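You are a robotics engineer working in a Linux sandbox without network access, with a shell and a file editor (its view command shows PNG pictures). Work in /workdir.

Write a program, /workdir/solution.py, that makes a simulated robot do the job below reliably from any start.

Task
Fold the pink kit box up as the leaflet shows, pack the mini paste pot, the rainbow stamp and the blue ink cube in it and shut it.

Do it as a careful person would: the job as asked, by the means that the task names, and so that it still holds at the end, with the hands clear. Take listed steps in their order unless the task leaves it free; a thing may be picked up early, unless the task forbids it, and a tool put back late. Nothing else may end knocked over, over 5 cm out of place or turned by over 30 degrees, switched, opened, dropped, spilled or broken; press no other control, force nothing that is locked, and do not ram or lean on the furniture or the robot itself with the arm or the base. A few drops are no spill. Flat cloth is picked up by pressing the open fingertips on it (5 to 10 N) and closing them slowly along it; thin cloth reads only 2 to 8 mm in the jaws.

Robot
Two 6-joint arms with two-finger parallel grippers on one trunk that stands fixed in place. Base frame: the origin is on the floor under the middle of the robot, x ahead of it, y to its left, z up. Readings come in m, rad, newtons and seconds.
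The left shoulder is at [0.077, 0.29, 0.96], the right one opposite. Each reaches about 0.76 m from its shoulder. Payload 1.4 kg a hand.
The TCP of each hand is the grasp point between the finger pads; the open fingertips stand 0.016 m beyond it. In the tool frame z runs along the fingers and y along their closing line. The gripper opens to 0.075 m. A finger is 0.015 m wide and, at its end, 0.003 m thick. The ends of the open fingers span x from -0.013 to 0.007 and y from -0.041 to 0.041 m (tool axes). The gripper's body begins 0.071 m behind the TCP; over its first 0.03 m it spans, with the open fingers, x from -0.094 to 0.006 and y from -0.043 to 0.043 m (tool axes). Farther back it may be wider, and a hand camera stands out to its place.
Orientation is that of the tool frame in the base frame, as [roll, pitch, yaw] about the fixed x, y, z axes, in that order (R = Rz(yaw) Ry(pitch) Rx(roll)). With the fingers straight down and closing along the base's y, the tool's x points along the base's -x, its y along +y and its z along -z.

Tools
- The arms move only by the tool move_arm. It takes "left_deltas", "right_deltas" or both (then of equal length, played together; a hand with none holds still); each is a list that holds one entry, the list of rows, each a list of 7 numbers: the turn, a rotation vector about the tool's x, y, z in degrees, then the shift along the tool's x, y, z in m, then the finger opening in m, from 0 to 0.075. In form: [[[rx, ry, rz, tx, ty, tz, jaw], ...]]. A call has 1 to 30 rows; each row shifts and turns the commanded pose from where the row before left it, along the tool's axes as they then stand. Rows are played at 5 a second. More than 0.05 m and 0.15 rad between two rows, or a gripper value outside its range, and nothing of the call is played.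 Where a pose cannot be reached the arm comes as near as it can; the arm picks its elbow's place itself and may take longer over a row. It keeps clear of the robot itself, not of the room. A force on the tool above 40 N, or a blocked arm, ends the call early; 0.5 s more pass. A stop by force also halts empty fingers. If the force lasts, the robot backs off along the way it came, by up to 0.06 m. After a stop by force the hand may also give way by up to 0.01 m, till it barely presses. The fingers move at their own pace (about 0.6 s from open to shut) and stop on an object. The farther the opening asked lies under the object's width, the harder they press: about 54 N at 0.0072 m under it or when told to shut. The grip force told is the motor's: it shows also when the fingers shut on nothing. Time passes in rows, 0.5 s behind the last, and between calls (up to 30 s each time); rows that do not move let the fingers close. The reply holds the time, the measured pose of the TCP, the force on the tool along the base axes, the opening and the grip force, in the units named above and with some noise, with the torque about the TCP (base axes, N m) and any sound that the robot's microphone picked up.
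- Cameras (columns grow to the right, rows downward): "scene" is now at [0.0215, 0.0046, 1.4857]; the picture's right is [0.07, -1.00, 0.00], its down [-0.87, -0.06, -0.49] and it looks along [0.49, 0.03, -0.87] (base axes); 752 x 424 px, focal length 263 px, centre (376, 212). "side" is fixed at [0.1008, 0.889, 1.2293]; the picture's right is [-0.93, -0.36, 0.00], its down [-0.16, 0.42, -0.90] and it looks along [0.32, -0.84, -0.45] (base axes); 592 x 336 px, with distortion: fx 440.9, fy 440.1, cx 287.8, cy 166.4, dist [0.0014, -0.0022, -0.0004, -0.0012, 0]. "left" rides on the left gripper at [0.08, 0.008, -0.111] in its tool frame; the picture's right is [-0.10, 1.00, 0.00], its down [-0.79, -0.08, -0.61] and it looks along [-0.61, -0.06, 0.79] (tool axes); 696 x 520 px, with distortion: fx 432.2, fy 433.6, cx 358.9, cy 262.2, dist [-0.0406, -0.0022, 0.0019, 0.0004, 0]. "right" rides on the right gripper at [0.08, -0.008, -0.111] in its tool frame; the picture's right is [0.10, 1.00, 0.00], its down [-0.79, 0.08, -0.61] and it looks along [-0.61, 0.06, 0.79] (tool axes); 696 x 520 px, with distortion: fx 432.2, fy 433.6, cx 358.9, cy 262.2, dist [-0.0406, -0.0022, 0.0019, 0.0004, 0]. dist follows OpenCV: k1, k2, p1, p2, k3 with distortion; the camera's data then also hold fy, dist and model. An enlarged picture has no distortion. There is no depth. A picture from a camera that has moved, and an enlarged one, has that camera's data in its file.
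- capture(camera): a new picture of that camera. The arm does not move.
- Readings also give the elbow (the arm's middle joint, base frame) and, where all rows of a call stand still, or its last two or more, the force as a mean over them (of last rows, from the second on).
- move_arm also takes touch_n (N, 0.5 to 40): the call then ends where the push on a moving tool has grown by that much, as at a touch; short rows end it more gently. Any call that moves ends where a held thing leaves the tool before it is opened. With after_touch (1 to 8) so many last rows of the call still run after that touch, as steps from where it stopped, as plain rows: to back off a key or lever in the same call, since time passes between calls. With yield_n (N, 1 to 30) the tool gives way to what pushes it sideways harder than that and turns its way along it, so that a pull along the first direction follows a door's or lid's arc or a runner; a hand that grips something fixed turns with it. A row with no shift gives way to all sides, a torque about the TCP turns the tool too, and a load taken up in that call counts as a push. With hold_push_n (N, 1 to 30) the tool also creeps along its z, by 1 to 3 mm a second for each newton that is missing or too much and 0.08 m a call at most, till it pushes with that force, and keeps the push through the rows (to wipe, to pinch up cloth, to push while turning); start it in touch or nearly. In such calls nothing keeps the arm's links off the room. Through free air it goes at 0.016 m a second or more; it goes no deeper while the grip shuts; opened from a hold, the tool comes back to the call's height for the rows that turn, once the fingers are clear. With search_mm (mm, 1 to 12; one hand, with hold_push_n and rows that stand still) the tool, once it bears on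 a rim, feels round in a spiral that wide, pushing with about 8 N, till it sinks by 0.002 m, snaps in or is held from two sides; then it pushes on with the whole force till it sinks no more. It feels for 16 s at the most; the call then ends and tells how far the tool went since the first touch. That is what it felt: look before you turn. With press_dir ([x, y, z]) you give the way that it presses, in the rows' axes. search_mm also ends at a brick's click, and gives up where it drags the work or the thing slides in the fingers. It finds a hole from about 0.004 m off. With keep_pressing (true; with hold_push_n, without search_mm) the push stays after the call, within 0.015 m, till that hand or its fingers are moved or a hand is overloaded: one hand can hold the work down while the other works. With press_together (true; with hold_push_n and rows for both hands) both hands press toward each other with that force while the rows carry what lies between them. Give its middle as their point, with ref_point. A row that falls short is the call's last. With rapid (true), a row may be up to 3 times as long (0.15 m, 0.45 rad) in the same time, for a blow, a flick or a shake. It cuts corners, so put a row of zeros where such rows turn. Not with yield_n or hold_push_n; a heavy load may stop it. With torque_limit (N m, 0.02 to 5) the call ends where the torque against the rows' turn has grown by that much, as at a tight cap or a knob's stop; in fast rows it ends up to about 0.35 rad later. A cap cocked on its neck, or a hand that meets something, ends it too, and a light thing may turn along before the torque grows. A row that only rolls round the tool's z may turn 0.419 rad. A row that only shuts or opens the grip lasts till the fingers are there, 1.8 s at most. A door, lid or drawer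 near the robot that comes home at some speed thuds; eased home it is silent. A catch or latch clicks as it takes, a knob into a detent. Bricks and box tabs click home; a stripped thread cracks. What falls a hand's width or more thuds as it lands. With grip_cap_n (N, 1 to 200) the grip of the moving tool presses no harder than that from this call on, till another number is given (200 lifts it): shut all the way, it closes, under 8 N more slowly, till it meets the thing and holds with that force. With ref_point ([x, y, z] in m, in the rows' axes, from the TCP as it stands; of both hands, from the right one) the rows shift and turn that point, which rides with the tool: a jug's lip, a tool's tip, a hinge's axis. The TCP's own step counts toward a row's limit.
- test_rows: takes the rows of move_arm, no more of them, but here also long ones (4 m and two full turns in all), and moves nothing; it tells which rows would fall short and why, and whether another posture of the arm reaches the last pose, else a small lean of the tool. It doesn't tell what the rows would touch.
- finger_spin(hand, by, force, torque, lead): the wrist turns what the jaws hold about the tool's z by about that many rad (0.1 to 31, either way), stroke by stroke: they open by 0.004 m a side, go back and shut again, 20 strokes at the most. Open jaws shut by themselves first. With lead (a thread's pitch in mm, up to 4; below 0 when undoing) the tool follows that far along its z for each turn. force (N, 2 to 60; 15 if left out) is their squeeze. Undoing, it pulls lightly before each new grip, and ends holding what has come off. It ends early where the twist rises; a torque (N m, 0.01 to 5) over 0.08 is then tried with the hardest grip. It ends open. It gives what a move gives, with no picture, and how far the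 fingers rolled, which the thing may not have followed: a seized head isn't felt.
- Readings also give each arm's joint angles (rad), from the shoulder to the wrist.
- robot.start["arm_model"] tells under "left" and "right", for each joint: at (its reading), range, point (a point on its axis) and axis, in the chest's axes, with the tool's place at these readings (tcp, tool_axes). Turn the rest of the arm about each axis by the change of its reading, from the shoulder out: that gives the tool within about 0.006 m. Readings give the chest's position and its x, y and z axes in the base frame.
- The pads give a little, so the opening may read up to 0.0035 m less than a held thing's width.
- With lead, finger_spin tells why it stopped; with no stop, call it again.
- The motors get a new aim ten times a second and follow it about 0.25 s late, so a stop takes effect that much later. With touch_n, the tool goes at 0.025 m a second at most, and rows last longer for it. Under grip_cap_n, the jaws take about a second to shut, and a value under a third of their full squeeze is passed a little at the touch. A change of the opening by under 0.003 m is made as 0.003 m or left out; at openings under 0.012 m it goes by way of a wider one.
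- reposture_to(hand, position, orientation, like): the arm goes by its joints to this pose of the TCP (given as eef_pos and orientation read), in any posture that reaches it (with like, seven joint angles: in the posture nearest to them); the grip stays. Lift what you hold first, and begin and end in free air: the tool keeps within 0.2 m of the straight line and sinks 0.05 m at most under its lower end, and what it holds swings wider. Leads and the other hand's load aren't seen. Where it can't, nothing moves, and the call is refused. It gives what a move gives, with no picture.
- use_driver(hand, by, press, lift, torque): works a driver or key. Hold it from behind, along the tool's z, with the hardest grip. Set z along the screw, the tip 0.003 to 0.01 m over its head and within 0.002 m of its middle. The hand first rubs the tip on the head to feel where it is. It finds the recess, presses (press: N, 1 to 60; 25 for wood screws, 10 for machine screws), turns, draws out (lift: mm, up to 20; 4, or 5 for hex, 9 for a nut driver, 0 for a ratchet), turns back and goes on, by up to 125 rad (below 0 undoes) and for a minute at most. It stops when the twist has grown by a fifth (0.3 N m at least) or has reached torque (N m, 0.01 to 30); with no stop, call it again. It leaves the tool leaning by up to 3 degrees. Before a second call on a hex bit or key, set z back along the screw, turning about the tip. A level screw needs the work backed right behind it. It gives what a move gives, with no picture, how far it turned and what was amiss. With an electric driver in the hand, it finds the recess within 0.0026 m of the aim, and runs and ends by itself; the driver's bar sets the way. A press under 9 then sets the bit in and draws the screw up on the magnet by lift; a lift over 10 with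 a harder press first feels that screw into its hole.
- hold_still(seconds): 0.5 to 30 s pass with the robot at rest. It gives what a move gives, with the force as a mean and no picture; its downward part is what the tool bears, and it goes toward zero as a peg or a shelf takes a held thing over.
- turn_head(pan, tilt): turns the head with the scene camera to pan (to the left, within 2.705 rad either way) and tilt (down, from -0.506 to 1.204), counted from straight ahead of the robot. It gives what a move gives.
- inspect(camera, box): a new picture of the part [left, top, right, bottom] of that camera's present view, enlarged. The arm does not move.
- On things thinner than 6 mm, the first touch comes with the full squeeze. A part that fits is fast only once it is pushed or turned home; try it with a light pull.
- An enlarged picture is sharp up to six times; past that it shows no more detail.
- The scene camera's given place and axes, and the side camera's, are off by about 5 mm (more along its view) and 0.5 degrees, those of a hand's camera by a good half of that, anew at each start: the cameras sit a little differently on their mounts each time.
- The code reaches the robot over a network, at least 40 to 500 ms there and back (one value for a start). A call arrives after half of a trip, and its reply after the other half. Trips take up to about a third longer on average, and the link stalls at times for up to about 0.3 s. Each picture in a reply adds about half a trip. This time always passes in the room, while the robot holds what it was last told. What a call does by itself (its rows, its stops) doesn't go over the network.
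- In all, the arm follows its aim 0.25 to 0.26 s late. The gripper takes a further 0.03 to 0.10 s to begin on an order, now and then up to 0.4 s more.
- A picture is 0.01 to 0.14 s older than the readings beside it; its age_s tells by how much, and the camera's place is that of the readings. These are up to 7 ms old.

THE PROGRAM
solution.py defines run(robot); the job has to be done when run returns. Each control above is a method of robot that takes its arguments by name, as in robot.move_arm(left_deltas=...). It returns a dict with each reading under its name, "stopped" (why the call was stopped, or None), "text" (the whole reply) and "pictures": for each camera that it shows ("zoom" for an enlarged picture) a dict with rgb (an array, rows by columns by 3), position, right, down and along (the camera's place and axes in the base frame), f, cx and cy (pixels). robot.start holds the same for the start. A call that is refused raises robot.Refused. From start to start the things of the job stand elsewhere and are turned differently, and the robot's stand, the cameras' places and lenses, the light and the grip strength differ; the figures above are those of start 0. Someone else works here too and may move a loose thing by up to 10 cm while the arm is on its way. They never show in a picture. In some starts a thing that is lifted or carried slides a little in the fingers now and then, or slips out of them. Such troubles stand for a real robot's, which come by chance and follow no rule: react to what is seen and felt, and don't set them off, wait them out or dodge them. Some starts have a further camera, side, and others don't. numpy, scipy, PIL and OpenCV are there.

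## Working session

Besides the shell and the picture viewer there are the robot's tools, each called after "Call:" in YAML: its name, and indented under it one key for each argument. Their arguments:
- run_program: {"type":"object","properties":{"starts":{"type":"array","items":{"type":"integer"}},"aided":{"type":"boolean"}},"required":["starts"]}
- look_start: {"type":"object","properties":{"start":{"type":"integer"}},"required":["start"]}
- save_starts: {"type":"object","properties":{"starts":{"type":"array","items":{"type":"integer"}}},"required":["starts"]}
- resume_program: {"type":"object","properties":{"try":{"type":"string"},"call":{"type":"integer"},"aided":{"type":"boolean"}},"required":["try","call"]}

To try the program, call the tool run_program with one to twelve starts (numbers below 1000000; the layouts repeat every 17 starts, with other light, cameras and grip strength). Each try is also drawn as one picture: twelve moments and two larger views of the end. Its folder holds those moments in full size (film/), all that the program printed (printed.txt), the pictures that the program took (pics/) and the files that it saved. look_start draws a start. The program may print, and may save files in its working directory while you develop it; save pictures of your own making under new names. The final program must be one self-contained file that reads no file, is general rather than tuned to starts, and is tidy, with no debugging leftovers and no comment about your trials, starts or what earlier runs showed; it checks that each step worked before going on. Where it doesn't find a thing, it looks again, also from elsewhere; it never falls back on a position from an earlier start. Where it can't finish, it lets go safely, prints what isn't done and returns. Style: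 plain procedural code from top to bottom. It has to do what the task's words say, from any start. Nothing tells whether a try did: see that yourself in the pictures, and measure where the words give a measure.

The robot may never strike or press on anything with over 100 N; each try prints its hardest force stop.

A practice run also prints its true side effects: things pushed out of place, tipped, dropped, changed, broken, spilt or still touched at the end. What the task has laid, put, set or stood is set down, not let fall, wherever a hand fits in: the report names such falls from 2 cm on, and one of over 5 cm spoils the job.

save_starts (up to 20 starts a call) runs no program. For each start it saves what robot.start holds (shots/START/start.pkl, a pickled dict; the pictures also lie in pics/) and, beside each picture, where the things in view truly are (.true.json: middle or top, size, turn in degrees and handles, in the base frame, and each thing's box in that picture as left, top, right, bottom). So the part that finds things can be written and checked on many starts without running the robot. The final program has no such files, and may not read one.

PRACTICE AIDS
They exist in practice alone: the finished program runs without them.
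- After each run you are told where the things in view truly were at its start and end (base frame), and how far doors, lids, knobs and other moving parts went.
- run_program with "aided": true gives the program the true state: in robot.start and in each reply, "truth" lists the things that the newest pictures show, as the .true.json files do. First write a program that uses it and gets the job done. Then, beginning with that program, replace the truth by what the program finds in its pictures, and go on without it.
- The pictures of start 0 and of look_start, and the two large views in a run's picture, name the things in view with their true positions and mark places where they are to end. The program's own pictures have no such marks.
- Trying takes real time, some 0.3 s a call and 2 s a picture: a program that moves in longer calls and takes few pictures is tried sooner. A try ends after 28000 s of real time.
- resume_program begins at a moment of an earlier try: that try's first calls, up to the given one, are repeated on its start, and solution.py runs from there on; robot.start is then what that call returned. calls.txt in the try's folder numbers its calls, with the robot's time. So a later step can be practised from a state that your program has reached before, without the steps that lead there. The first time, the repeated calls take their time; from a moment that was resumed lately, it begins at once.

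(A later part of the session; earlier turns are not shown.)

```bash
cd /workdir; cat dev/geo.py
```

```text
# ---- geometry of arms, hands and box ------------------------------------------
WRIST = np.array([-0.044, 0, -0.166])
def arm_angles(m, G):
    """Plain geometric angles that put the tool at the poses G, and the arm's joint centres."""
    W = G[..., :3, :3] @ WRIST + G[..., :3, 3]; x, z = G[..., :3, 0], G[..., :3, 2]
    psi = np.arctan2(W[..., 1] - m['pt'][0][1], W[..., 0] - m['pt'][0][0]); o = 0 * psi
    u = np.stack([np.cos(psi), np.sin(psi), o], -1); n = np.cross(Z, u)
    gam = np.arctan2((z * u).sum(-1), z[..., 2]) % (2 * np.pi) - np.pi / 2
    e = np.cos(gam)[..., None] * u - np.sin(gam)[..., None] * Z; a5 = np.cross(e, n)
    shoulder = np.r_[m['pt'][0][:2], m['pt'][1][2]] + 0.02 * u; J4 = W - 0.0742 * e; d = J4 - shoulder
    L1, L2 = np.linalg.norm(np.diff(m['pt'][1:4], axis=0), axis=1); D = np.linalg.norm(d, axis=-1)
    dip = np.arctan2(-d[..., 2], (d * u).sum(-1))
    al = dip - np.arccos(np.clip((L1 ** 2 + D ** 2 - L2 ** 2) / (2 * L1 * D), -1, 1)); be = dip + np.arccos(np.clip((L2 ** 2 + D ** 2 - L1 ** 2) / (2 * L2 * D), -1, 1))
    elbow = shoulder + L1 * (np.cos(al)[..., None] * u - np.sin(al)[..., None] * Z)
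    ang = np.stack([psi, al, be - al, gam - be, np.arcsin(np.clip((z * n).sum(-1), -1, 1)), np.arctan2((x * np.cross(z, a5)).sum(-1), (x * a5).sum(-1))], -1)
    return ang, np.stack([shoulder, elbow, J4, J4 + 0.05 * a5, W + 0.05 * a5, W], -2), np.stack([Z + 0 * u, n, n, n, a5, z], -2)
def quick_ik(h, G):
    """Joint angles for many poses at once, their least distance from a joint limit, and the joint centres."""
    m = S['arm'][h]['nom']
    if 'zero' not in m:
        ang, _, axes = arm_angles(m, m['M']); m['sign'] = np.sign((axes * m['ax']).sum(1)); m['zero'] = m['at'] - m['sign'] * ang
    ang, centres, _ = arm_angles(m, inv(S['arm'][h]['base']) @ G); mid = m['rng'].mean(1)
    q = (m['sign'] * ang + m['zero'] - S['arm'][h]['x'][:6] - mid + np.pi) % (2 * np.pi) - np.pi + mid
    room = np.minimum(q - m['rng'][:, 0], m['rng'][:, 1] - q); room[..., 2] = np.minimum(room[..., 2], ang[..., 2] - 0.3); room[..., 4] -= 0.15
    return q, room.min(-1), centres
# ---- the box: panels in the flat blank's frame (x across, y toward the lid) ------
CARD = 0.0015
def both(half):
    return half + [(-x, y) for x, y in half[::-1]]
PANELS = {'floor': (None, (0, 0), (0, 1), both([(.081, -.0845), (.081, .0845)])),
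          'front wall': ('floor', (0, -.0845), (0, -1), both([(.082, -.1366), (.082, -.0845)])),
          'wall top': ('front wall', (0, -.1366), (0, -1), both([(.079, -.1413), (.079, -.1366)])),
          'inner wall': ('wall top', (0, -.1413), (0, -1), both([(.076, -.1918), (.0788, -.1413)])),
          'back wall': ('floor', (0, .0845), (0, 1), both([(.082, .0845), (.082, .1369)])),
          'lid': ('back wall', (0, .1369), (0, 1), both([(.0775, .1369), (.0775, .299)])),
          'flap': ('lid', (0, .299), (0, 1), both([(.073, .299), (.0615, .3422)]))}
for s, w in ((-1, 'left '), (1, 'right ')):
    for name, parent, at, out, shape in (
            ('side', 'floor', (.081, 0), (s, 0), [(.081, -.0826), (.1332, -.0826), (.1332, .0826), (.081, .0826)]),
            ('front ear', w + 'side', (.1075, -.0822), (0, -1), [(.0832, -.1418), (.1215, -.1418), (.1318, -.1218), (.1318, -.0822), (.0832, -.0822)]),
            ('back ear', w + 'side', (.1075, .0822), (0, 1), [(.0832, .0822), (.1318, .0822), (.1318, .119), (.1215, .139), (.0832, .139)]),
            ('lid wing', 'lid', (.0775, .218), (s, 0), [(.0775, .141), (.087, .1432), (.0955, .149), (.1045, .161), (.1222, .19), (.1222, .2758), (.0775, .2932)])):
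        PANELS[w + name] = (parent, (s * at[0], at[1]), out, [(s * x, y) for x, y in shape][::s])
def turns(axis, deg):
    """Rotation matrices about one axis for an array of angles."""
    K = np.cross(np.eye(3), np.array(axis, float) / np.linalg.norm(axis)); t = np.radians(deg)[..., None, None]
    return np.eye(3) + np.sin(t) * K + (1 - np.cos(t)) * (K @ K)
def poses(R, p, at=(0, 0, 0)):
    """Poses with the rotations R whose own point `at` lies on p."""
    p = p - (R @ np.array(at, float)[..., None])[..., 0]; G = np.zeros(p.shape[:-1] + (4, 4))
    G[..., :3, :3] = R; G[..., :3, 3] = p; G[..., 3, 3] = 1
    return G
def fold(name, deg):
    """The turn of a panel about its crease, in its parent's flat frame."""
    at = np.r_[PANELS[name][1], CARD / 2]
    return poses(turns(np.cross(np.r_[PANELS[name][2], 0], Z), deg), at, at)
def frames(B, ang):
    F = {'floor': B}
    for name, panel in list(PANELS.items())[1:]:
        F[name] = F[panel[0]] @ fold(name, ang[name])
    return F
def samples(shape):
    c = np.array(shape); pts = [a + (b - a) * t for a, b in zip(c, np.roll(c, 1, 0)) for t in np.arange(0, 1, 0.009 / np.linalg.norm(b - a))]
    pts += [(x, y) for x in np.arange(c[:, 0].min() + 0.01, c[:, 0].max(), 0.013) for y in np.arange(c[:, 1].min() + 0.01, c[:, 1].max(), 0.013)
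            if cv2.pointPolygonTest(np.float32(c), (x, y), True) > 0.004]
    return np.c_[pts, np.full(len(pts), CARD / 2)]
DOTS = {name: samples(panel[3]) for name, panel in PANELS.items()}
POT = 'mini paste pot'
SIZES = {POT: (0.04, 0.04, 0.028), 'rainbow stamp': (0.045, 0.035, 0.022), 'blue ink cube': (0.035, 0.035, 0.02)}
def rim(name):
    """The outline of a thing's foot."""
    return (turns(Z, np.arange(0, 360, 22.5)) @ X)[:, :2] * 0.02 if name == POT else np.array(both([(0.5, -0.5), (0.5, 0.5)])) * SIZES[name][:2]
DOTS.update({name: np.vstack([samples(rim(name)) + z * size[2] * Z for z in (0.4, 1)]) for name, size in SIZES.items()})
def cloud(skip=(), B=None, ang={}):
    """Points on the box (with some angles changed, some panels left out) and on the loose things."""
    F = {**frames(S['B'] if B is None else B, {**S['ang'], **ang}), **S['things']}
    return np.vstack([tf(F[n], DOTS[n]) for n in F if n not in skip] + [[0, 0, 0]])
# ---- clearance ---------------------------------------------------------------------
def hand_distance(P, jaw):
    """Distance (never too great) from points in the tool's frame to the gripper."""
    x, y, z = P[..., 0], np.abs(P[..., 1]), P[..., 2]; v = y - jaw / 2
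    back = np.minimum(-0.729 * (x + 0.004) + 0.684 * (z - 0.016), -0.353 * (x + 0.05) + 0.936 * (z + 0.033))
    wide = np.linalg.norm(np.maximum(0, [x - 0.006, np.maximum(z - 0.016, -0.071 - z), np.maximum(-v, 0.94 * (v - np.interp(z, [-0.057, -0.013, 0.016], [0.022, 0.006, 0.003])))]), axis=0)
    finger = np.maximum(wide, np.maximum(back, -0.095 - x))
    plate = np.linalg.norm(np.maximum(0, [np.abs(x + 0.044) - 0.05, y - 0.045, np.abs(z + 0.079) - 0.009]), axis=0)
    motor = np.linalg.norm([x + 0.044, y, np.maximum(0, np.abs(z + 0.145) - 0.04)], axis=0) - 0.031
    camera = np.linalg.norm([np.maximum(0, np.abs(x - 0.03) - 0.06), y, z + 0.122], axis=0) - np.interp(x, [0.05, 0.08], [0.016, 0.024])
    return np.minimum(np.minimum(finger, plate), np.minimum(motor, camera))
def hand_gap(G, jaw, P):
    return hand_distance((P - G[..., None, :3, 3]) @ G[..., :3, :3], jaw).min(-1)
def arm_balls(G, centres, jaw):
    """Balls (x, y, z, radius) that cover a hand, then its arm."""
    b = hand_balls(jaw); out = [np.concatenate([b[..., :3] @ np.swapaxes(G[..., :3, :3], -1, -2) + G[..., None, :3, 3], np.broadcast_to(HAND[:, 3:], G.shape[:-2] + (len(HAND), 1))], -1)]
    for i, n, r in ((0, 3, 0.055), (1, 6, 0.042), (2, 1, 0.04), (3, 2, 0.038), (4, 1, 0.036)):
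        c = centres[..., i, None, :] + (centres[..., i + 1, None, :] - centres[..., i, None, :]) * (np.arange(1, n + 1) / n)[:, None]
        out.append(np.concatenate([c, np.full(c.shape[:-1] + (1,), r)], -1))
    return np.concatenate(out, -2)
def swept(h, G, jaw):
    return arm_balls(G, quick_ik(h, G)[2], jaw).reshape(-1, 4)
def other(h):
    return 'left' if h == 'right' else 'right'
def room_gap(h, q, G, b):
    """Clearance of an arm's balls from the robot's beam (truly, and as the robot reckons), the table and what stands round the board."""
    r = b[..., 3]; u, v, z = np.moveaxis(tf(inv(S['board']), b[..., :3]), -1, 0)
    off = ((fkb(S['arm'][h]['nom'], q.reshape(-1, 6)).reshape(G.shape) - G) @ [0, 0, -0.07, 1])[..., None, :]
    beam = np.minimum(*[np.linalg.norm(np.maximum(0, [c[..., 0] - 0.15, c[..., 2] - 0.85, 0.798 - c[..., 2]]), axis=0) - r - m for c, m in ((b, 0.004), (b + off, 0.015))])
    leaflet = np.maximum(np.maximum(0.2 + 0.35 * z - u, z - 0.27), np.maximum(v - 0.32, -0.38 - v)) - r
    tins = np.maximum(np.maximum(0.42 - np.abs(v), z - 0.04), 0.02 - u) - r
    table = np.where(np.isin(np.arange(r.shape[-1]), TIPS), 1, z - r + 0.004)
    return np.minimum.reduce([beam, leaflet, tins, table, v + 0.6 - r]).min(-1)
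def ball_gap(a, b):
    return (cdist(a[:, :3], b[:, :3]) - a[:, 3:] - b[:, 3]).min()
def gaps(h, G, balls, jaw, near, rival):
    """Least clearance of a motion from the points `near` (one set, or one for each pose) and from the other arm."""
    sets = near if isinstance(near, list) else [near] * len(G); gap = 1
    for g, b, P, jaw in zip(G, balls, sets, np.broadcast_to(jaw, len(G))):
        close = P[np.linalg.norm(P - tf(g, [-0.02, 0, -0.08]), axis=1) < 0.17]
        gap = min(gap, hand_gap(g, jaw, close) if len(close) else 1, (cdist(b[-10:, :3], P[::3]) - b[-10:, 3:]).min())
    return gap, ball_gap(balls.reshape(-1, 4), rival) if len(rival) else 1
def best(h, G, jaw, cost=0, near=None, need=0.004, rival=None, tries=150):
    """Index and score of the best of the motions G (candidates by poses); the score is infinite if none will do."""
    q, room, centres = quick_ik(h, G); room = room.min(1); score = cost + 6 * np.maximum(0, 0.35 - room)
    ok = np.flatnonzero((room > 0.07) & (np.abs(np.diff(q, axis=1)).max((1, 2), initial=0) < 2) & np.isfinite(score))
    ok = ok[np.argsort(score[ok])[:1500]]; balls = arm_balls(G[ok], centres[ok], jaw); fixed = room_gap(h, q[ok], G[ok], balls).min(1)
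    score = score[ok] + 40 * np.maximum(0, 0.015 - fixed) + np.where(fixed < 0.003, np.inf, 0)
    near = cloud() if near is None else near; found = (0, np.inf)
    if rival is None: rival = swept(other(h), aim(other(h)), S['arm'][other(h)]['jaw'])
    for n, i in enumerate(np.argsort(score)):
        if score[i] >= found[1] or (n > tries and found[1] < np.inf): break
        gap, apart = gaps(h, G[ok[i]], balls[i], jaw, near, rival)
        total = score[i] + 100 * max(0, need + 0.008 - gap) + 40 * max(0, 0.05 - apart)
        if gap >= need and apart > 0.022 and total < found[1]: found = (ok[i], total)
    return found
def choose(what, h, G, *args, **kw):
    i, score = best(h, G, *args, **kw)
    if score == np.inf: raise Trouble('the %s hand finds no way to %s' % (h, what))
    note(what, h, '%.2f' % score)
    return i
def grid(*axes):
    return [a.ravel() for a in np.meshgrid(*[np.array(a, float) for a in axes])]
def stances(most, step=12):
    """Rotations of a tool that leans up to `most` degrees from straight down, any way round; and their lean."""
    a, b, roll = grid(np.arange(-5, 6) * step, np.arange(-5, 6) * step, np.arange(0, 360, 30)); lean = np.hypot(a, b); k = lean <= most
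    return Ro.from_rotvec(np.c_[a, b, 0 * a][k], degrees=True).as_matrix() @ turns(Z, roll[k]) @ DOWN, lean[k]
def backed(G, d):
    """The poses drawn back along their fingers."""
    return G @ T(np.eye(3), [0, 0, -d])
def moved(G, d):
    return poses(G[..., :3, :3], G[..., :3, 3] + d)
```

```bash
cd /workdir; cat dev/act.py
```

```text
# ---- moves -----------------------------------------------------------------------------
def posture(h, G):
    a = S['arm'][h]; return ik(a, G, quick_ik(h, G)[0])[0]
def joint_path(qs, step=0.08):
    out = []
    for a, b in zip(qs[:-1], qs[1:]):
        n = int(np.abs(b - a).max() / step) + 1; out += [a + (b - a) * i / n for i in range(1, n + 1)] + [b]
    return np.array(out[:-1])
def travel(h, G, jaw=None):
    """Swing through free air to the pose G, by way of other postures where something stands between."""
    a = S['arm'][h]; jaw = a['jaw'] if jaw is None else jaw; near = cloud(); rival = swept(other(h), aim(other(h)), S['arm'][other(h)]['jaw'])
    def clearance(Q):
        P = fkb(a, Q); balls = arm_balls(P, quick_ik(h, P)[2], jaw)
        fixed = min(room_gap(h, Q, P, balls).min(), balls[:, TIPS, 2].min() - S['board'][2, 3] - 0.004)
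        if fixed < -0.01: return fixed
        gap, apart = gaps(h, P, balls, jaw, near, rival)
        return min(fixed + max(0, fixed - 0.003), gap, apart / 2 - 0.007)
    def about(q):
        M = fk(a, q); R = M[:3, :3]
        C = [moved(poses(turn, M[:3, 3]), dz * Z - back * R[:, 2]) for dz in (0, 0.05, 0.11, 0.18) for back in (0, 0.05) for turn in (R, R @ Rv(rv(R.T @ DOWN) / 2))]
        Q = np.vstack([quick_ik(h, np.array(C[2:] + [REST[h]]))[0], q + np.random.default_rng(0).normal(size=(50, 6)) * [0.35, 0.3, 0.3, 0.3, 0.3, 0.4]])
        return [v for v in Q if margin(a, v) > 0.07 and 0.2 < v[4] < 2.9 and clearance(v[None]) > 0.02][:24]
    nodes = [a['aim'], posture(h, G)]; ends = [clearance(q[None]) for q in nodes]; known = {}
    def price(i, j):
        if (i, j) not in known:
            gap = clearance(joint_path([nodes[i], nodes[j]], 0.04)); own = min([1] + [ends[k] - 0.001 for k in (i, j) if k < 2])
            known[i, j] = 200 * max(0, min(0.02, own) - gap) if gap > max(min(0.003, own), -0.005) else np.inf
        return known[i, j]
    way = [0, 1]; score = price(0, 1)
    if score > 0:
        nodes += about(nodes[0]); n = len(nodes); nodes += about(nodes[1]); far = cdist(*[np.array(nodes) * [2, 2, 2, 1, 1, 0.5]] * 2, 'chebyshev') + 0.1; score += far[0, 1]
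        ways = [[0, i, 1] for i in range(2, len(nodes))] + [[0, i, j, 1] for i in range(2, n) for j in range(n, len(nodes))]
        for w in sorted(ways, key=lambda w: far[w[:-1], w[1:]].sum()):
            total = far[w[:-1], w[1:]].sum()
            for i, j in [(w[0], w[1]), (w[-2], w[-1]), (w[1], w[2])][:len(w) - 1]:
                if total < score: total += price(i, j)
            if total < score: way, score = w, total
    if score == np.inf: raise Trouble('the %s hand finds no free way' % h)
    if jaw < a['jaw'] - 0.003: grip(**{h: jaw})
    run_joints({h: list(joint_path([nodes[i] for i in way]))}, {h: jaw}, True)
def leave(h, skip=()):
    """Draw a hand away from the box along the freest straight line."""
    A = aim(h); jaw = S['arm'][h]['jaw']; near = cloud(skip)
    a, b, d = grid([-0.8, -0.4, 0, 0.4, 0.8], [-0.8, -0.4, 0, 0.4, 0.8], [0.05, 0.08]); way = np.c_[a, b, -np.ones(len(a))] @ A[:3, :3].T
    way = np.vstack([way, way + Z]); way *= np.r_[d, d][:, None] / np.linalg.norm(way, axis=1)[:, None]
    G = moved(A, way[:, None] * np.array([0.15, 0.3, 0.5, 0.75, 1])[:, None]); gap = hand_gap(G, jaw, near[np.linalg.norm(near - A[:3, 3], axis=1) < 0.25])
    cost = (np.maximum(0, [0.004, 0.006, 0.01, 0.015, 0.025] - gap) * [600, 400, 200, 100, 100]).sum(1) + np.where(way[:, 2] < 0, np.inf, 0) + 0.3 * np.tile(np.hypot(a, b), 2)
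    line(**{h: G[choose('draw back', h, G, jaw, cost, need=-0.01, near=near), -1]})
def rest(h):
    if np.abs(aim(h) - REST[h]).max() > 0.01: travel(h, REST[h])
REST = {'left': T(DOWN, [0.25, 0.46, 1.0]), 'right': T(DOWN, [0.25, -0.33, 1.0])}
def on_board(P):
    """How far the points lie inside the board's rim."""
    return (BOARD - np.abs(tf(inv(S['board']), P)[..., :2])).min(-1)
BOARD = np.array([0.16, 0.4])
def crease(name):
    """A point on a panel's crease, the way out from it, the way along it, and the panel's width; all in the flat frame."""
    _, at, out, shape = PANELS[name]; width = ((np.array(shape) - at) @ out).max(); out = np.r_[out, 0]
    return np.r_[at, CARD / 2], out, np.cross(out, Z), width
def pin_plan(h, name, rival, states=()):
    """Where shut fingers best hold a flat panel down, clear of the other arm's coming motion."""
    R, lean = stances(49); at, out, along, _ = crease(name)
    s, r, k = grid(np.arange(-2, 3) * 0.025, np.arange(-2, 3) * 0.025 if name == 'floor' else [0.02, 0.028], range(len(R))); k = k.astype(int)
    P = tf(panel_path(name, [state()])[0], at + s[:, None] * along + r[:, None] * out + CARD / 2 * Z); G = poses(R[k], P + 0.003 * Z, BALL); G = np.stack([moved(G, 0.075 * Z), G], 1)
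    apart = cdist(G[:, 1, :3, :3] @ [-0.03, 0, -0.11] + G[:, 1, :3, 3], rival[::3, :3]).min(1) if len(rival) else 1
    cost = lean[k] / 40 + 6 * np.hypot(s, r) + 25 * np.maximum(0, 0.17 - apart) + np.where(on_board(P) < 0.012, np.inf, 0)
    i, score = best(h, G, 0, cost, [cloud([name]), np.vstack([cloud([name], *s) for s in [state(), *states]])], rival=rival)
    return G[i], score
def with_pin(hands, G, jaw, cost, near, states=(), name='floor'):
    """The best of the motions G that leaves the other hand room to hold the box down: score, hand, index and the other hand's poses."""
    found = (np.inf, None, 0, None); body = (G[:, G.shape[1] // 2] @ [-0.044, 0, -0.15, 1])[:, 1] - S['B'][1, 3]
    for h in hands:
        across = np.maximum(0, 0.15 + body * (1 if h == 'right' else -1)); tried = set()
        for shy in (2, 12, 40):
            i, score = best(h, G, jaw, cost + shy * across, near, 0.002, [], 30); score -= shy * across[i]
            if score >= found[0] or i in tried: continue
            P, more = pin_plan(other(h), name, swept(h, G[i], jaw), states); tried.add(i)
            if score + more < found[0]: found = (score + more, h, i, P)
    return found
def pin(h, G, force=16):
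    travel(h, G[0], 0); line(**{h: moved(G[1], 0.008 * Z)}, step=0.02); line(**{h: G[1]}, step=0.004)
    line(**{h: [G[1]] * 3}, push={h: -force * Z})
def unpin(h):
    line(**{h: [aim(h)] * 3}); line(**{h: moved(aim(h), 0.075 * Z)}, step=0.02)
BALL = np.array([0.001, 0, 0.0125])
def pinches(name, along, depth, slant):
    """Grips on a panel's faces, in the flat frame: `along` its crease, `depth` from it, fingers at a slant; both ways round."""
    at, out, axis, _ = crease(name); along, depth, slant, flip = grid(along, depth, slant, [0, 180])
    R = turns(Z, slant) @ np.array([axis, Z, -out]).T @ turns(Z, flip)
    return poses(R, at + along[:, None] * axis + depth[:, None] * out), along, depth, slant
def state(B=None, ang={}):
    return (S['B'] if B is None else B), {**S['ang'], **ang}
def panel_path(name, states):
    return np.array([frames(B, ang)[name] for B, ang in states])
def hold_motions(name, states, grips):
    """Motions that take a panel as it now is and bring it through the states, and the points that they have to keep clear of."""
    states = [state()] + states; G = panel_path(name, states) @ grips[:, None]
    return np.concatenate([backed(G[:, :1], 0.05), G], 1), [cloud(FRONT if name in FRONT else [name], *s) for s in states[:1] + states]
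def can_follow(h, states):
    name, held = S['held'][h]; G, near = hold_motions(name, states, held[None])
    return best(h, G[:, 1:], 0.006, 0, near[1:], 0.001)[1] < 6
def grasp(h, name, G):
    travel(h, backed(G, 0.05), 0.026); line(**{h: backed(G, 0.035)}); settle(h, tol=0.0015); line(**{h: G}, step=0.007); settle(h, tol=0.0015)
    grip(**{h: 0}); took(h, name)
def hold(walls, states):
    """Have one of the walls in a grip that can bring the box through the states; a grip that will not do is changed."""
    for h in list(S['held']):
        if can_follow(h, states): return h
        let_go(h); rest(h); look()
    found = (np.inf,)
    for wall in walls:
        grips, cost = wall_grips(wall); G, near = hold_motions(wall, states, grips)
        for h in H:
            i, score = best(h, G, 0.012, cost, near, 0.002, [])
            if score < found[0]: found = (score, h, wall, G[i, 1])
    if found[0] == np.inf: raise Trouble('no hand finds a grip on the ' + walls[0])
    note('hold', *found[:3]); rest(other(found[1])); grasp(*found[1:])
    return found[1]
def follow(states, push={}, step=0.012, turn=4):
    """Bring the box through the states with the hands that hold it."""
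    ways = {h: [] for h in S['held']}
    for B, ang in states:
        n = int(max(abs(ang[k] - S['ang'][k]) for k in ang) / 8 + np.degrees(np.linalg.norm(rv(B[:3, :3].T @ S['B'][:3, :3]))) / 8) + 1
        mid = [(T(S['B'][:3, :3] @ Rv(rv(S['B'][:3, :3].T @ B[:3, :3]) * t), S['B'][:3, 3] * (1 - t) + B[:3, 3] * t), {k: S['ang'][k] * (1 - t) + ang[k] * t for k in ang}) for t in np.arange(1, n + 1) / n]
        for h, (name, held) in S['held'].items(): ways[h] += list(panel_path(name, mid) @ held)
        S['B'], S['ang'] = B, dict(ang)
    line(step=step, turn=turn, push=push, **ways)
def let_go(h):
    name = S['held'].pop(h)[0]; line(**{h: [aim(h)] * 2}); grip(**{h: 0.024}); leave(h)
def dwell(seconds):
    if not S.get('fake'): take(S['robot'].hold_still(seconds=seconds)); S['calls'] += 1
def bear(h, push, way):
    """Add to a hand's push until its fingertip has truly come as far along `way` as it is aimed."""
    for _ in range(4):
        short = -miss(h) @ way
        if abs(short) < 0.001: break
        push = push + way * np.clip(200 * short + 0.5 * np.sign(short), -2, 2); line(**{h: [aim(h)] * 2}, push={h: push})
    return push
KEPT = 0.58
def spring(name, deg, kept=0.52):
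    """The moment with which a crease resists being folded to these angles."""
    at, _, axis, _ = crease(name)
    return 0.7 * np.ptp(np.array(PANELS[name][3]) @ axis[:2]) * np.radians(deg - np.maximum(S['ang'][name], kept * deg))
def unit(v):
    return v / np.maximum(1e-9, np.linalg.norm(v, axis=-1, keepdims=True))
def dot(a, b):
    return (a * b).sum(-1, keepdims=True)
def sweep_plans(name, end):
    """Motions in which shut fingers come down beside a panel and push it round to `end`: first by its edge, then by its face."""
    at, out, axis, width = crease(name); deg = np.linspace(S['ang'][name], end, 9); states = [state(ang={name: a}) for a in deg]; F = panel_path(name, states)
    R, lean = stances(37); ear = 'ear' in name; upper = np.sign(F[0, 2, :3] @ axis)
    s, k = grid([0.007 * upper] if ear else np.arange(-1, 2) * 0.015 + (0.012 * out[0] if 'wing' in name else 0) * -1 if 'side' not in name else np.arange(-3, 4) * 0.02, range(len(R))); k = k.astype(int); R, lean = R[k], lean[k]
    edge = np.einsum('sij,nj->nsi', F[:, :3, :3], at + width * out + s[:, None] * axis) + F[:, :3, 3]
    u, n, axis = F[:, :3, :3] @ out, F[:, :3, 2], F[0, :3, :3] @ axis; up = -R[:, None, :, 2]; rides = (dot(up, n) > 0) & (not ear)
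    shaft = np.where(rides, unit(up - axis * dot(up, axis)), u); way = np.cross(axis, shaft)
    slope = np.maximum(0, -dot(R[:, None, :, 0], way)); ball = edge - (0.018 if ear else 0.012) * shaft - (0.005 + 0.017 * slope * (rides | ear)) * way
    ball[..., 2] = np.maximum(ball[..., 2], S['B'][2, 3] + 0.0065)
    start = ball[:, :1] - 0.012 * unit(way[:, :1] * [1, 1, 0])
    G = poses(R[:, None], np.concatenate([start + 0.05 * up, start, ball], 1), BALL)
    steep = np.degrees(np.arccos(dot(way, n)[..., 0].clip(-1, 1)))
    cost = lean / 40 + 4 * np.abs(s) + np.maximum(0, steep.max(1) - 55) / 12 + 3 * slope.max((1, 2)) + 3 * slope[:, -1, 0]
    if ear: cost = cost + 5 * np.maximum(0, dot(up, n)[..., 0]).max(1)
    lever = dot(np.where(rides, edge, ball) - tf(F[0], at), np.cross(way, axis))
    return G, cost, way * (spring(name, deg)[:, None] / np.maximum(lever, 0.025)), way, states
def sweep(name, end, seconds):
    """Fold a panel well past its place and keep it there a while, as the other hand holds the floor down."""
    G, cost, push, way, states = sweep_plans(name, end); some = [0, 1, 4, 7, 10]
    near = [cloud()] * 2 + [cloud([name], *states[j - 2]) for j in some[2:]]
    found = with_pin(H, G[:, some], 0, cost, near, states[-1:])
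    if found[0] == np.inf: raise Trouble('the hands find no way to fold the ' + name)
    score, h, i, P = found; G, push, g = G[i], push[i], other(h); note('sweep', name, h, score)
    if S.get('dry'): S['ang'][name] = KEPT * end; return
    rest(g); travel(h, G[0], 0); pin(g, P)
    line(**{h: G[1]}); settle(h, tol=0.0015); line(**{h: list(G[2:])}, step=1, push={h: push}); rep(h, 'end')
    bear(h, push[-1], way[i, -1]); rep(h, 'borne'); dwell(seconds)
    back = [j for j in range(7, -1, -1) if states[j + 1][1][name] > KEPT * end - 8]
    line(**{h: list(G[2:][back])}, step=1, push={h: push[back] * np.linspace(0.7, 0, len(back))[:, None]})
    S['ang'][name] = KEPT * end; line(**{h: backed(aim(h), 0.045)}, step=0.015); unpin(g); rest(h); rest(g); rep(h, 'swept')
def raised(name, deg, wall):
    """The state in which a panel lies where it is and the rest of the box is turned up about its crease; a held side stays upright."""
    ang = {**S['ang'], name: deg}; B = frames(S['B'], S['ang'])[name] @ inv(frames(np.eye(4), ang)[name])
    if wall.endswith('side') and name.endswith('side'): ang[wall] = 75 - 0.8 * deg
    return moved(B, max(0, S['board'][2, 3] - tf(B, DOTS['floor'])[:, 2].min()) * Z), ang
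def prefold(name, walls, deg=46):
    """Give a flat panel its first bend: one hand holds it down while the other lifts the rest of the box by a wall."""
    def plan(hands, wall, grips, cost):
        states = [raised(name, a, wall) for a in np.linspace(S['ang'][name], deg, 7)]; G, near = hold_motions(wall, states[3::3], grips)
        score, h, i, P = with_pin(hands, G, 0.012, cost, near, states[3::3], name)
        return score, h, wall, G[i, 1], P, states
    plans = [plan([h], wall, held[None], np.zeros(1)) for h, (wall, held) in S['held'].items()]
    if not plans or plans[0][0] > 7:
        for h in list(S['held']): let_go(h); rest(h); look()
        plans = [plan(H, wall, *wall_grips(wall)) for wall in walls]
    score, h, wall, G, P, states = min(plans, key=lambda p: p[0]); g = other(h); kept = 0.52 * deg; note('prefold', name, h, wall, score)
    if score == np.inf: raise Trouble('the hands find no way to lift the ' + name)
    if S.get('dry'): S['ang'][name] = kept; return
    rest(g)
    if h not in S['held']: grasp(h, wall, G)
    pin(g, P); follow(states); rep(h, 'raised'); dwell(2)
    follow([s for s in states[-2::-1] if s[1][name] > kept] + [raised(name, kept, wall)]); unpin(g); rest(g)
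    follow([(B, {**ang, name: kept}) for B, ang in states[::-1] if ang[name] < kept]); rep(h, 'down')
    return h
```

```bash
cd /workdir; cat dev/job1.py dev/job2.py
```

```text
# ---- the sides --------------------------------------------------------------------------
def overhang(y):
    return -BOARD[0] - tf(inv(S['board']) @ S['B'], np.stack([0 * y - 0.1332, y, 0 * y], -1))[..., 0]
def slide_blank(way):
    """Draw the blank toward the robot by its far edge."""
    B = S['B']; y, lean, out = grid(np.arange(-0.08, 0.095, 0.015), np.arange(0, 50, 6), [0.005, 0.008, 0.012]); jaw = 0.05
    R = B[:3, :3] @ turns(Y, -lean) @ DOWN; at = [0.004, 0, 0.016]; P = lambda x, z, dy=0: tf(B, np.c_[x + 0 * y, y + dy, z + 0 * y])
    G = np.stack([poses(R, P(0.1332 + out, 0.035), at), poses(R, P(0.1332 + out, 0), at), poses(R, P(0.1352 - way, 0), at)], 1)
    inside = np.minimum(on_board(P(0.1332 + out, 0, -jaw / 2)), on_board(P(0.1332 + out, 0, jaw / 2)))
    cost = lean / 30 + 15 * np.abs(y - 0.04) + 150 * (0.012 - out) + np.where(inside < 0.002, np.inf, 0)
    plans = {h: best(h, G, jaw, cost, cloud(PANELS), rival=[]) for h in H}; h = min(H, key=lambda h: plans[h][1])
    if plans[h][1] == np.inf: raise Trouble('no hand reaches the far edge of the blank')
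    i = plans[h][0]; G = G[i]; note('slide', h, way, y[i], lean[i], out[i]); rest(other(h)); travel(h, G[0], jaw)
    line(**{h: moved(G[1], 0.005 * Z)}); settle(h); line(**{h: [G[1]] * 3}, push={h: -4 * Z}); push = B[:3, :3] @ [-3, 0, -4]; goal = G[2]
    for _ in range(3):
        line(**{h: goal}, step=0.004, push={h: push}); short = (tf(here(h), at) - tf(G[2], at)) @ B[:3, 0]
        if short < 0.004: break
        goal = moved(goal, -min(short, 0.012) * B[:3, 0])
    line(**{h: [moved(here(h), 0.004 * Z)] * 2}); line(**{h: moved(aim(h), 0.04 * Z)}, step=0.02)
    S['B'] = moved(B, -way * B[:3, 0])
LIFT_JAW = 0.04
def lift_plans():
    """Motions in which the inner face of the outer finger raises the near side by its overhanging edge."""
    B = S['B']; y, lean, slant, flip = grid(np.arange(-0.06, 0.061, 0.02), [11, 16, 21], np.arange(-36, 37, 12), [0, 180])
    R = B[:3, :3] @ turns(Y, -lean) @ turns(X, slant) @ turns(Z, 90 + flip) @ DOWN
    at = np.c_[0 * y + 0.001, -np.sign(R[:, :, 1] @ B[:3, 0]) * LIFT_JAW / 2, 0 * y + 0.0095]
    t = np.radians((90 - lean)[:, None] * np.linspace(0, 1, 13)); x = -0.081 - 0.0525 * np.c_[np.full((len(y), 2), 1.15), np.cos(t)]
    z = np.c_[0 * y + 0.04, 0 * y, 0.0525 * np.sin(t)] + 0.0005
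    G = poses(R[:, None], tf(B, np.stack([x, y[:, None] + 0 * x, z], -1)), at[:, None])
    cost = (21 - lean) / 15 + np.abs(slant) / 30 + 10 * np.abs(y) + np.where(overhang(y) < 0.009, np.inf, 60 * np.maximum(0, 0.015 - overhang(y)))
    return G, cost, lean, y
def lift_near_side(G, lean, P):
    B = S['B']; h = 'right'
    travel(h, G[0], LIFT_JAW); pin('left', P, 18)
    line(right=moved(G[1], 0.008 * Z)); settle(h); line(right=G[1], step=0.003)
    t = np.radians(np.linspace(0, 90 - lean, 13)); squeeze = np.minimum(7.5, 4.5 * np.tan(np.maximum(0, np.radians(68 - lean) - t))); bend = np.minimum(2.8, 10 * t)
    F = np.c_[squeeze * np.cos(t) + bend * np.sin(t), 0 * t, bend * np.cos(t) - squeeze * np.sin(t)] @ B[:3, :3].T
    line(right=G[2], step=0.002, push={h: F[0] / 3}); line(right=[G[2]] * 3, push={h: F[0]})
    line(right=list(G[3:]), step=0.02, push={h: F[1:]}); rep(h, 'up')
    S['ang']['left side'] = 90 - lean; deep = backed(G[-1], -0.02)
    line(right=deep, step=0.004, push={h: F[-1] / 2 + 2 * deep[:3, 2]}); rep(h, 'deep')
    line(right=moved(deep, np.sign(G[0, :3, 1] @ B[:3, 0]) * G[0, :3, 1] * (0.001 - LIFT_JAW / 2)), step=0.0041, jaws={h: [0.032, 0.024, 0.016, 0, 0]}, push={h: F[-1] / 2})
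    grip(right=0); took(h, 'left side'); rep(h, 'shut'); unpin('left'); rest('left')
def took(h, name):
    """Note how a hand, as it truly stands, holds a panel."""
    a = S['arm'][h]; a['aim'] = a['q']; a['push'] = np.zeros(3)
    G = inv(panel_path(name, [state()])[0]) @ aim(h); y = Z * np.sign(G[2, 1])
    S['held'][h] = (name, poses(Rv(np.cross(G[:3, 1], y)) @ G[:3, :3], np.r_[G[:2, 3], CARD / 2 + 0.0023 * (name == 'front wall')]))
def wall_grips(name):
    G, along, depth, slant = pinches(name, np.arange(-0.045, 0.046, 0.015), [0.036], np.arange(-40, 41, 10))
    if name == 'front wall': G = moved(G, 0.0023 * Z)
    return G, np.abs(slant) / 40 + 8 * np.abs(along)
def capture_plans(name, B):
    """Motions in which open jaws come over the raised edge of a flat side and bend it up as they shut."""
    grips, along, _, slant = pinches(name, np.arange(-0.06, 0.061, 0.02), [0.041], np.arange(-30, 31, 15)); out = []
    edge = np.r_[np.array(PANELS[name][2]) * 0.1332, CARD / 2]
    for end in range(40, 69, 4):
        jaw = np.linspace(0.027 * np.tan(np.radians(end)), 0, 7); E = (B @ fold(name, end - np.degrees(np.arctan(jaw / 0.027))) @ np.r_[edge, 1])[:, :3]
        F = B @ fold(name, end); G = moved((F @ grips)[:, None], E - E[-1] + F[:3, 2] * jaw[:, None] / 2)
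        out.append((np.concatenate([backed(G[:, :1], 0.05), G], 1), np.abs(slant) / 30 + 8 * np.abs(grips[:, 1, 3] - 0.02) + (max(0, end - 48) / 10) ** 2, np.full(len(G), end)))
    return [np.concatenate(v) for v in zip(*out)]
def capture(h, name):
    G, cost, end = capture_plans(name, S['B']); i = choose('take the ' + name, h, G[:, [0, 1, 7]], 0.05, cost, cloud([name, 'floor']))
    G = G[i]; jaw = np.linspace(0.027 * np.tan(np.radians(end[i])), 0, 7); note('capture', end[i])
    travel(h, G[0], min(0.075, jaw[0] + 0.012)); line(**{h: backed(G[1], 0.012)}); settle(h, tol=0.0015); line(**{h: G[1]}, step=0.004); rep(h, 'over')
    line(**{h: list(G[1:])}, step=1, jaws={h: np.where(jaw < 0.012, 0, jaw)}); grip(**{h: 0})
    S['ang'][name] = end[i]; took(h, name); rep(h, 'captured')
def tipped(B, s, deg, lift=0, pivot=0.081):
    """The box's pose with its side s raised by turning it about the other crease."""
    return moved(B @ poses(rot(Y, -s * deg), np.array([-s * pivot, 0, 0]), [-s * pivot, 0, 0]), lift * Z)
def seesaw_plans():
    """Motions in which shut fingers press the overhanging edge down, so that the blank tips up; and the blank's pose then."""
    B = S['B']; ends = overhang(np.array([-0.08, 0.08])); deg = np.degrees(np.arcsin(0.008 / max(ends.max(), 0.012))) - 2
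    up = S['board'] @ tipped(np.eye(4), 1, deg, 0, BOARD[0]) @ inv(S['board']) @ B
    R, lean = stances(25); y, k = grid(np.arange(-0.07, 0.071, 0.02), range(len(R))); k = k.astype(int); P = np.c_[0 * y - 0.1285, y, 0 * y + CARD]
    G = poses(R[k, None], np.stack([tf(B, P) + 0.04 * Z, tf(B, P), tf(up, P)], 1) + 0.0035 * Z, BALL)
    return G, lean[k] / 20 + 200 * (ends.max() - overhang(y)) + 5 * np.abs(y), up
def first_side():
    """Slide the blank over the board's edge, then get hold of one side: the near one by its edge, or else the far one by tipping it up."""
    def plans():
        G, cost, lean, _ = lift_plans(); score, _, i, P = with_pin(['right'], G[:, [0, 1, 8, 14]], LIFT_JAW, cost, cloud(PANELS))
        note('lift', score); return score, G[i], lean[i], P
    def after(way):
        B = S['B']; S['B'] = moved(B, -way * S['board'][:3, 0]); score = plans()[0]; S['B'] = B
        return score
    for _ in range(6):
        score, *plan = plans(); way = 0.016 - overhang(np.array(-0.04))
        if score < 7: lift_near_side(*plan); return 'right'
        if way < 0.004 or after(way) > 6:
            way = 0.018 - overhang(np.array([-0.08, 0.08])).max()
            if way < 0.003: break
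        slide_blank(way); rest('left'); rest('right'); look()
    else: raise Trouble("the blank does not slide over the board's edge")
    G, cost, up = seesaw_plans(); B = S['B']; skip = ['left side', 'left front ear', 'left back ear']
    G = G[choose('tip the blank up', 'right', G, 0, cost, [cloud(skip), cloud(skip), cloud(skip, up)])]
    travel('right', G[0], 0); line(right=moved(G[1], 0.006 * Z)); settle('right'); line(right=[G[1], G[2]], step=0.002, push={'right': -3 * Z}); line(right=[G[2]] * 3, push={'right': -6 * Z})
    S['B'] = up; rep('right', 'tipped'); look(); capture('left', 'right side')
    line(right=[aim('right')] * 2); leave('right'); rest('right')
    return 'left'
def placement():
    """Where the box is best folded: square to the robot, on the board, and clear of what stands about."""
    x, y, yaw = grid(np.arange(0.35, 0.46, 0.01), np.arange(-0.04, 0.2, 0.01), np.arange(-6, 37, 3))
    B = poses(turns(Z, yaw), np.c_[x, y, 0 * x + S['board'][2, 3]]); at = lambda P: np.array(P) @ np.swapaxes(B[:, :3, :3], 1, 2) + B[:, None, :3, 3]
    inside = on_board(at([[0.081, 0.02, 0], [-0.081, 0.02, 0], [0, -0.0845, 0], [0, 0.0845, 0]])).min(1)
    u, v, _ = tf(inv(S['board']), at([[0.1222, 0.276, 0], [0.0615, 0.3422, 0], [0.1332, -0.14, 0], [0.1332, 0.14, 0], [-0.0615, 0.3422, 0]])).T
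    P = np.einsum('nji,nkj->nki', B[:, :3, :3], np.array([M[:3, 3] for M in S['things'].values()]) - B[:, None, :3, 3])
    crowded = (cdist(P.reshape(-1, 3)[:, :2], footprint([np.eye(4)])).min(1) < 0.041).reshape(len(B), -1).sum(1)
    cost = 0.5 * crowded + ((x - 0.39) / 0.025) ** 2 + ((y - 0.06) / 0.04) ** 2 + (yaw / 15) ** 2 + np.where((inside < 0.012) | (u.max(0) > 0.19) | (v.max(0) > 0.42), np.inf, 0)
    note('place', *[v[cost.argmin()] for v in (x, y, yaw)])
    return B[cost.argmin()]
def carry(walls, B):
    """Take the box by a wall and set it down at B."""
    ang = {wall: max(S['ang'][wall], 75) for wall, _ in S['held'].values()}
    states = [state(moved(S['B'], 0.008 * Z), ang), state(moved(B, 0.008 * Z), ang), state(B, ang)]
    h = hold(walls, states); follow(states); rep(h, 'placed')
def bend(h, name, most):
    """Turn the held panel as far as the arm allows, bring it back to where it will stay, and let go."""
    for deg in range(most, 90, -6):
        if can_follow(h, [state(ang={name: a}) for a in (90, deg)]): break
    note('bend', deg); follow([state(ang={name: deg})], {h: -4 * Z}); dwell(8 if deg > 130 else 2)
    follow([state(ang={name: max(66, 0.55 * deg)})], {h: -2 * Z}); let_go(h); S['ang'][name] = 0.55 * deg
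def view(h, target, far=0.3):
    """Bring a hand's camera over a point, with open fingers."""
    R, lean = stances(49); C = nominal_mount(h); aim_ = unit(C[:3, :3] @ [0, -0.2, 1]); way = R @ aim_
    G = poses(R, target - far * way, C[:3, 3])[:, None]; cost = 6 * (1 + way[:, 2]) + 0.2 * np.abs(quick_ik(h, G)[0][:, 0] - S['arm'][h]['aim']).max(1)
    travel(h, G[choose('look', h, G, 0.075, cost, need=0.02), 0], 0.075)
# ---- the loose things --------------------------------------------------------------------
def thing_grips(name):
    """Grips from above in a thing's own frame, their cost, and the width between the fingers."""
    turn, lean = grid(np.arange(0, 360, 30 if name == POT else 90), np.arange(-54, 55, 6)); width = np.where(turn % 180, *SIZES[name][:2])
    height = 0.013 + max(0, S['board'][2, 3] - S['things'][name][2, 3])
    return poses(turns(Z, turn) @ turns(Y, lean) @ DOWN, np.tile(height * Z, (len(turn), 1)), [-0.001, 0, 0.008]), np.abs(lean) / 20 + 50 * (width - 0.035), width
def shift_thing(name, spots, cost):
    """Pick a thing up and set it down on the best of the spots."""
    grips, price, width = thing_grips(name); near = cloud([name]); G = S['things'][name] @ grips; found = (np.inf,)
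    G = np.stack([moved(G, 0.085 * Z), backed(G, 0.045), G], 1)
    for h in H:
        price_h = price + np.array([best(h, G[i:i + 1], width[i] + 0.024, 0, near, 0.002, [])[1] for i in range(len(G))])
        for i in np.argsort(price_h)[:14]:
            if price_h[i] >= found[0]: break
            P = spots @ grips[i]; P = np.stack([moved(P, 0.085 * Z), P], 1); j, score = best(h, P, width[i] + 0.014, cost, near, 0.004, [], 20)
            if price_h[i] + score < found[0]: found = (price_h[i] + score, h, i, j, P[j])
    if found[0] == np.inf: raise Trouble('no hand finds a way to move the ' + name)
    score, h, i, j, P = found; G = G[i]; note('move', name, h, score, price[i], spots[j, :2, 3].round(2))
    rest(other(h)); travel(h, G[1], min(0.075, width[i] + 0.024)); was = S['things'][name]; look()
    if np.linalg.norm(S['things'][name][:3, 3] - was[:3, 3]) > 0.005: return shift_thing(name, spots, cost)
    line(**{h: backed(G[2], 0.028)}); settle(h, tol=0.0015); line(**{h: G[2]}, step=0.007); settle(h, tol=0.002)
    send({h: [(S['arm'][h]['cmd'], 0)]}, grip_cap_n=15); rep(h, 'grip'); line(**{h: G[0]}, step=0.015)
    del S['things'][name]; travel(h, P[0]); line(**{h: moved(P[1], 0.008 * Z)}, step=0.015); settle(h, tol=0.002); line(**{h: moved(P[1], -0.002 * Z)}, step=0.004); rep(h, 'down')
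    send({h: [(S['arm'][h]['cmd'], width[i] + 0.014)]}, grip_cap_n=200); line(**{h: P[0]}, step=0.015); S['things'][name] = spots[j]
def footprint(boxes):
    return np.vstack([tf(B, DOTS[n]) for B in boxes for n in PANELS])[::2, :2]
def clear_way(boxes):
    """Set aside the things that lie where the flat blank is to go."""
    zone = footprint(boxes); u, v, yaw = grid(np.arange(-0.135, 0.136, 0.015), np.arange(-0.375, 0, 0.015), np.arange(0, 180, 30))
    spots = S['board'] @ poses(turns(Z, yaw), np.c_[u, v, 0 * u]); room = cdist(spots[:, :2, 3], zone).min(1)
    for name in SIZES:
        if cdist([S['things'][name][:2, 3]], zone).min() > 0.04: continue
        apart = cdist(spots[:, :2, 3], [M[:2, 3] for n, M in S['things'].items() if n != name]).min(1); k = (room > 0.05) & (apart > 0.06)
        shift_thing(name, spots[k], 25 * np.maximum(0, 0.09 - room[k]) + 25 * np.maximum(0, 0.09 - apart[k])); look()
def pack(name):
    x, y, yaw = grid([-0.033, 0.033], [-0.03, 0.036], np.arange(0, 360, 15)); spots = S['B'] @ poses(turns(Z, yaw), np.c_[x, y, 0 * x + CARD])
    k = cdist(spots[:, :2, 3], [M[:2, 3] for n, M in S['things'].items() if n != name]).min(1) > 0.052
    shift_thing(name, spots[k], np.abs((yaw[k] + 45) % 90 - 45) / 60)
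```

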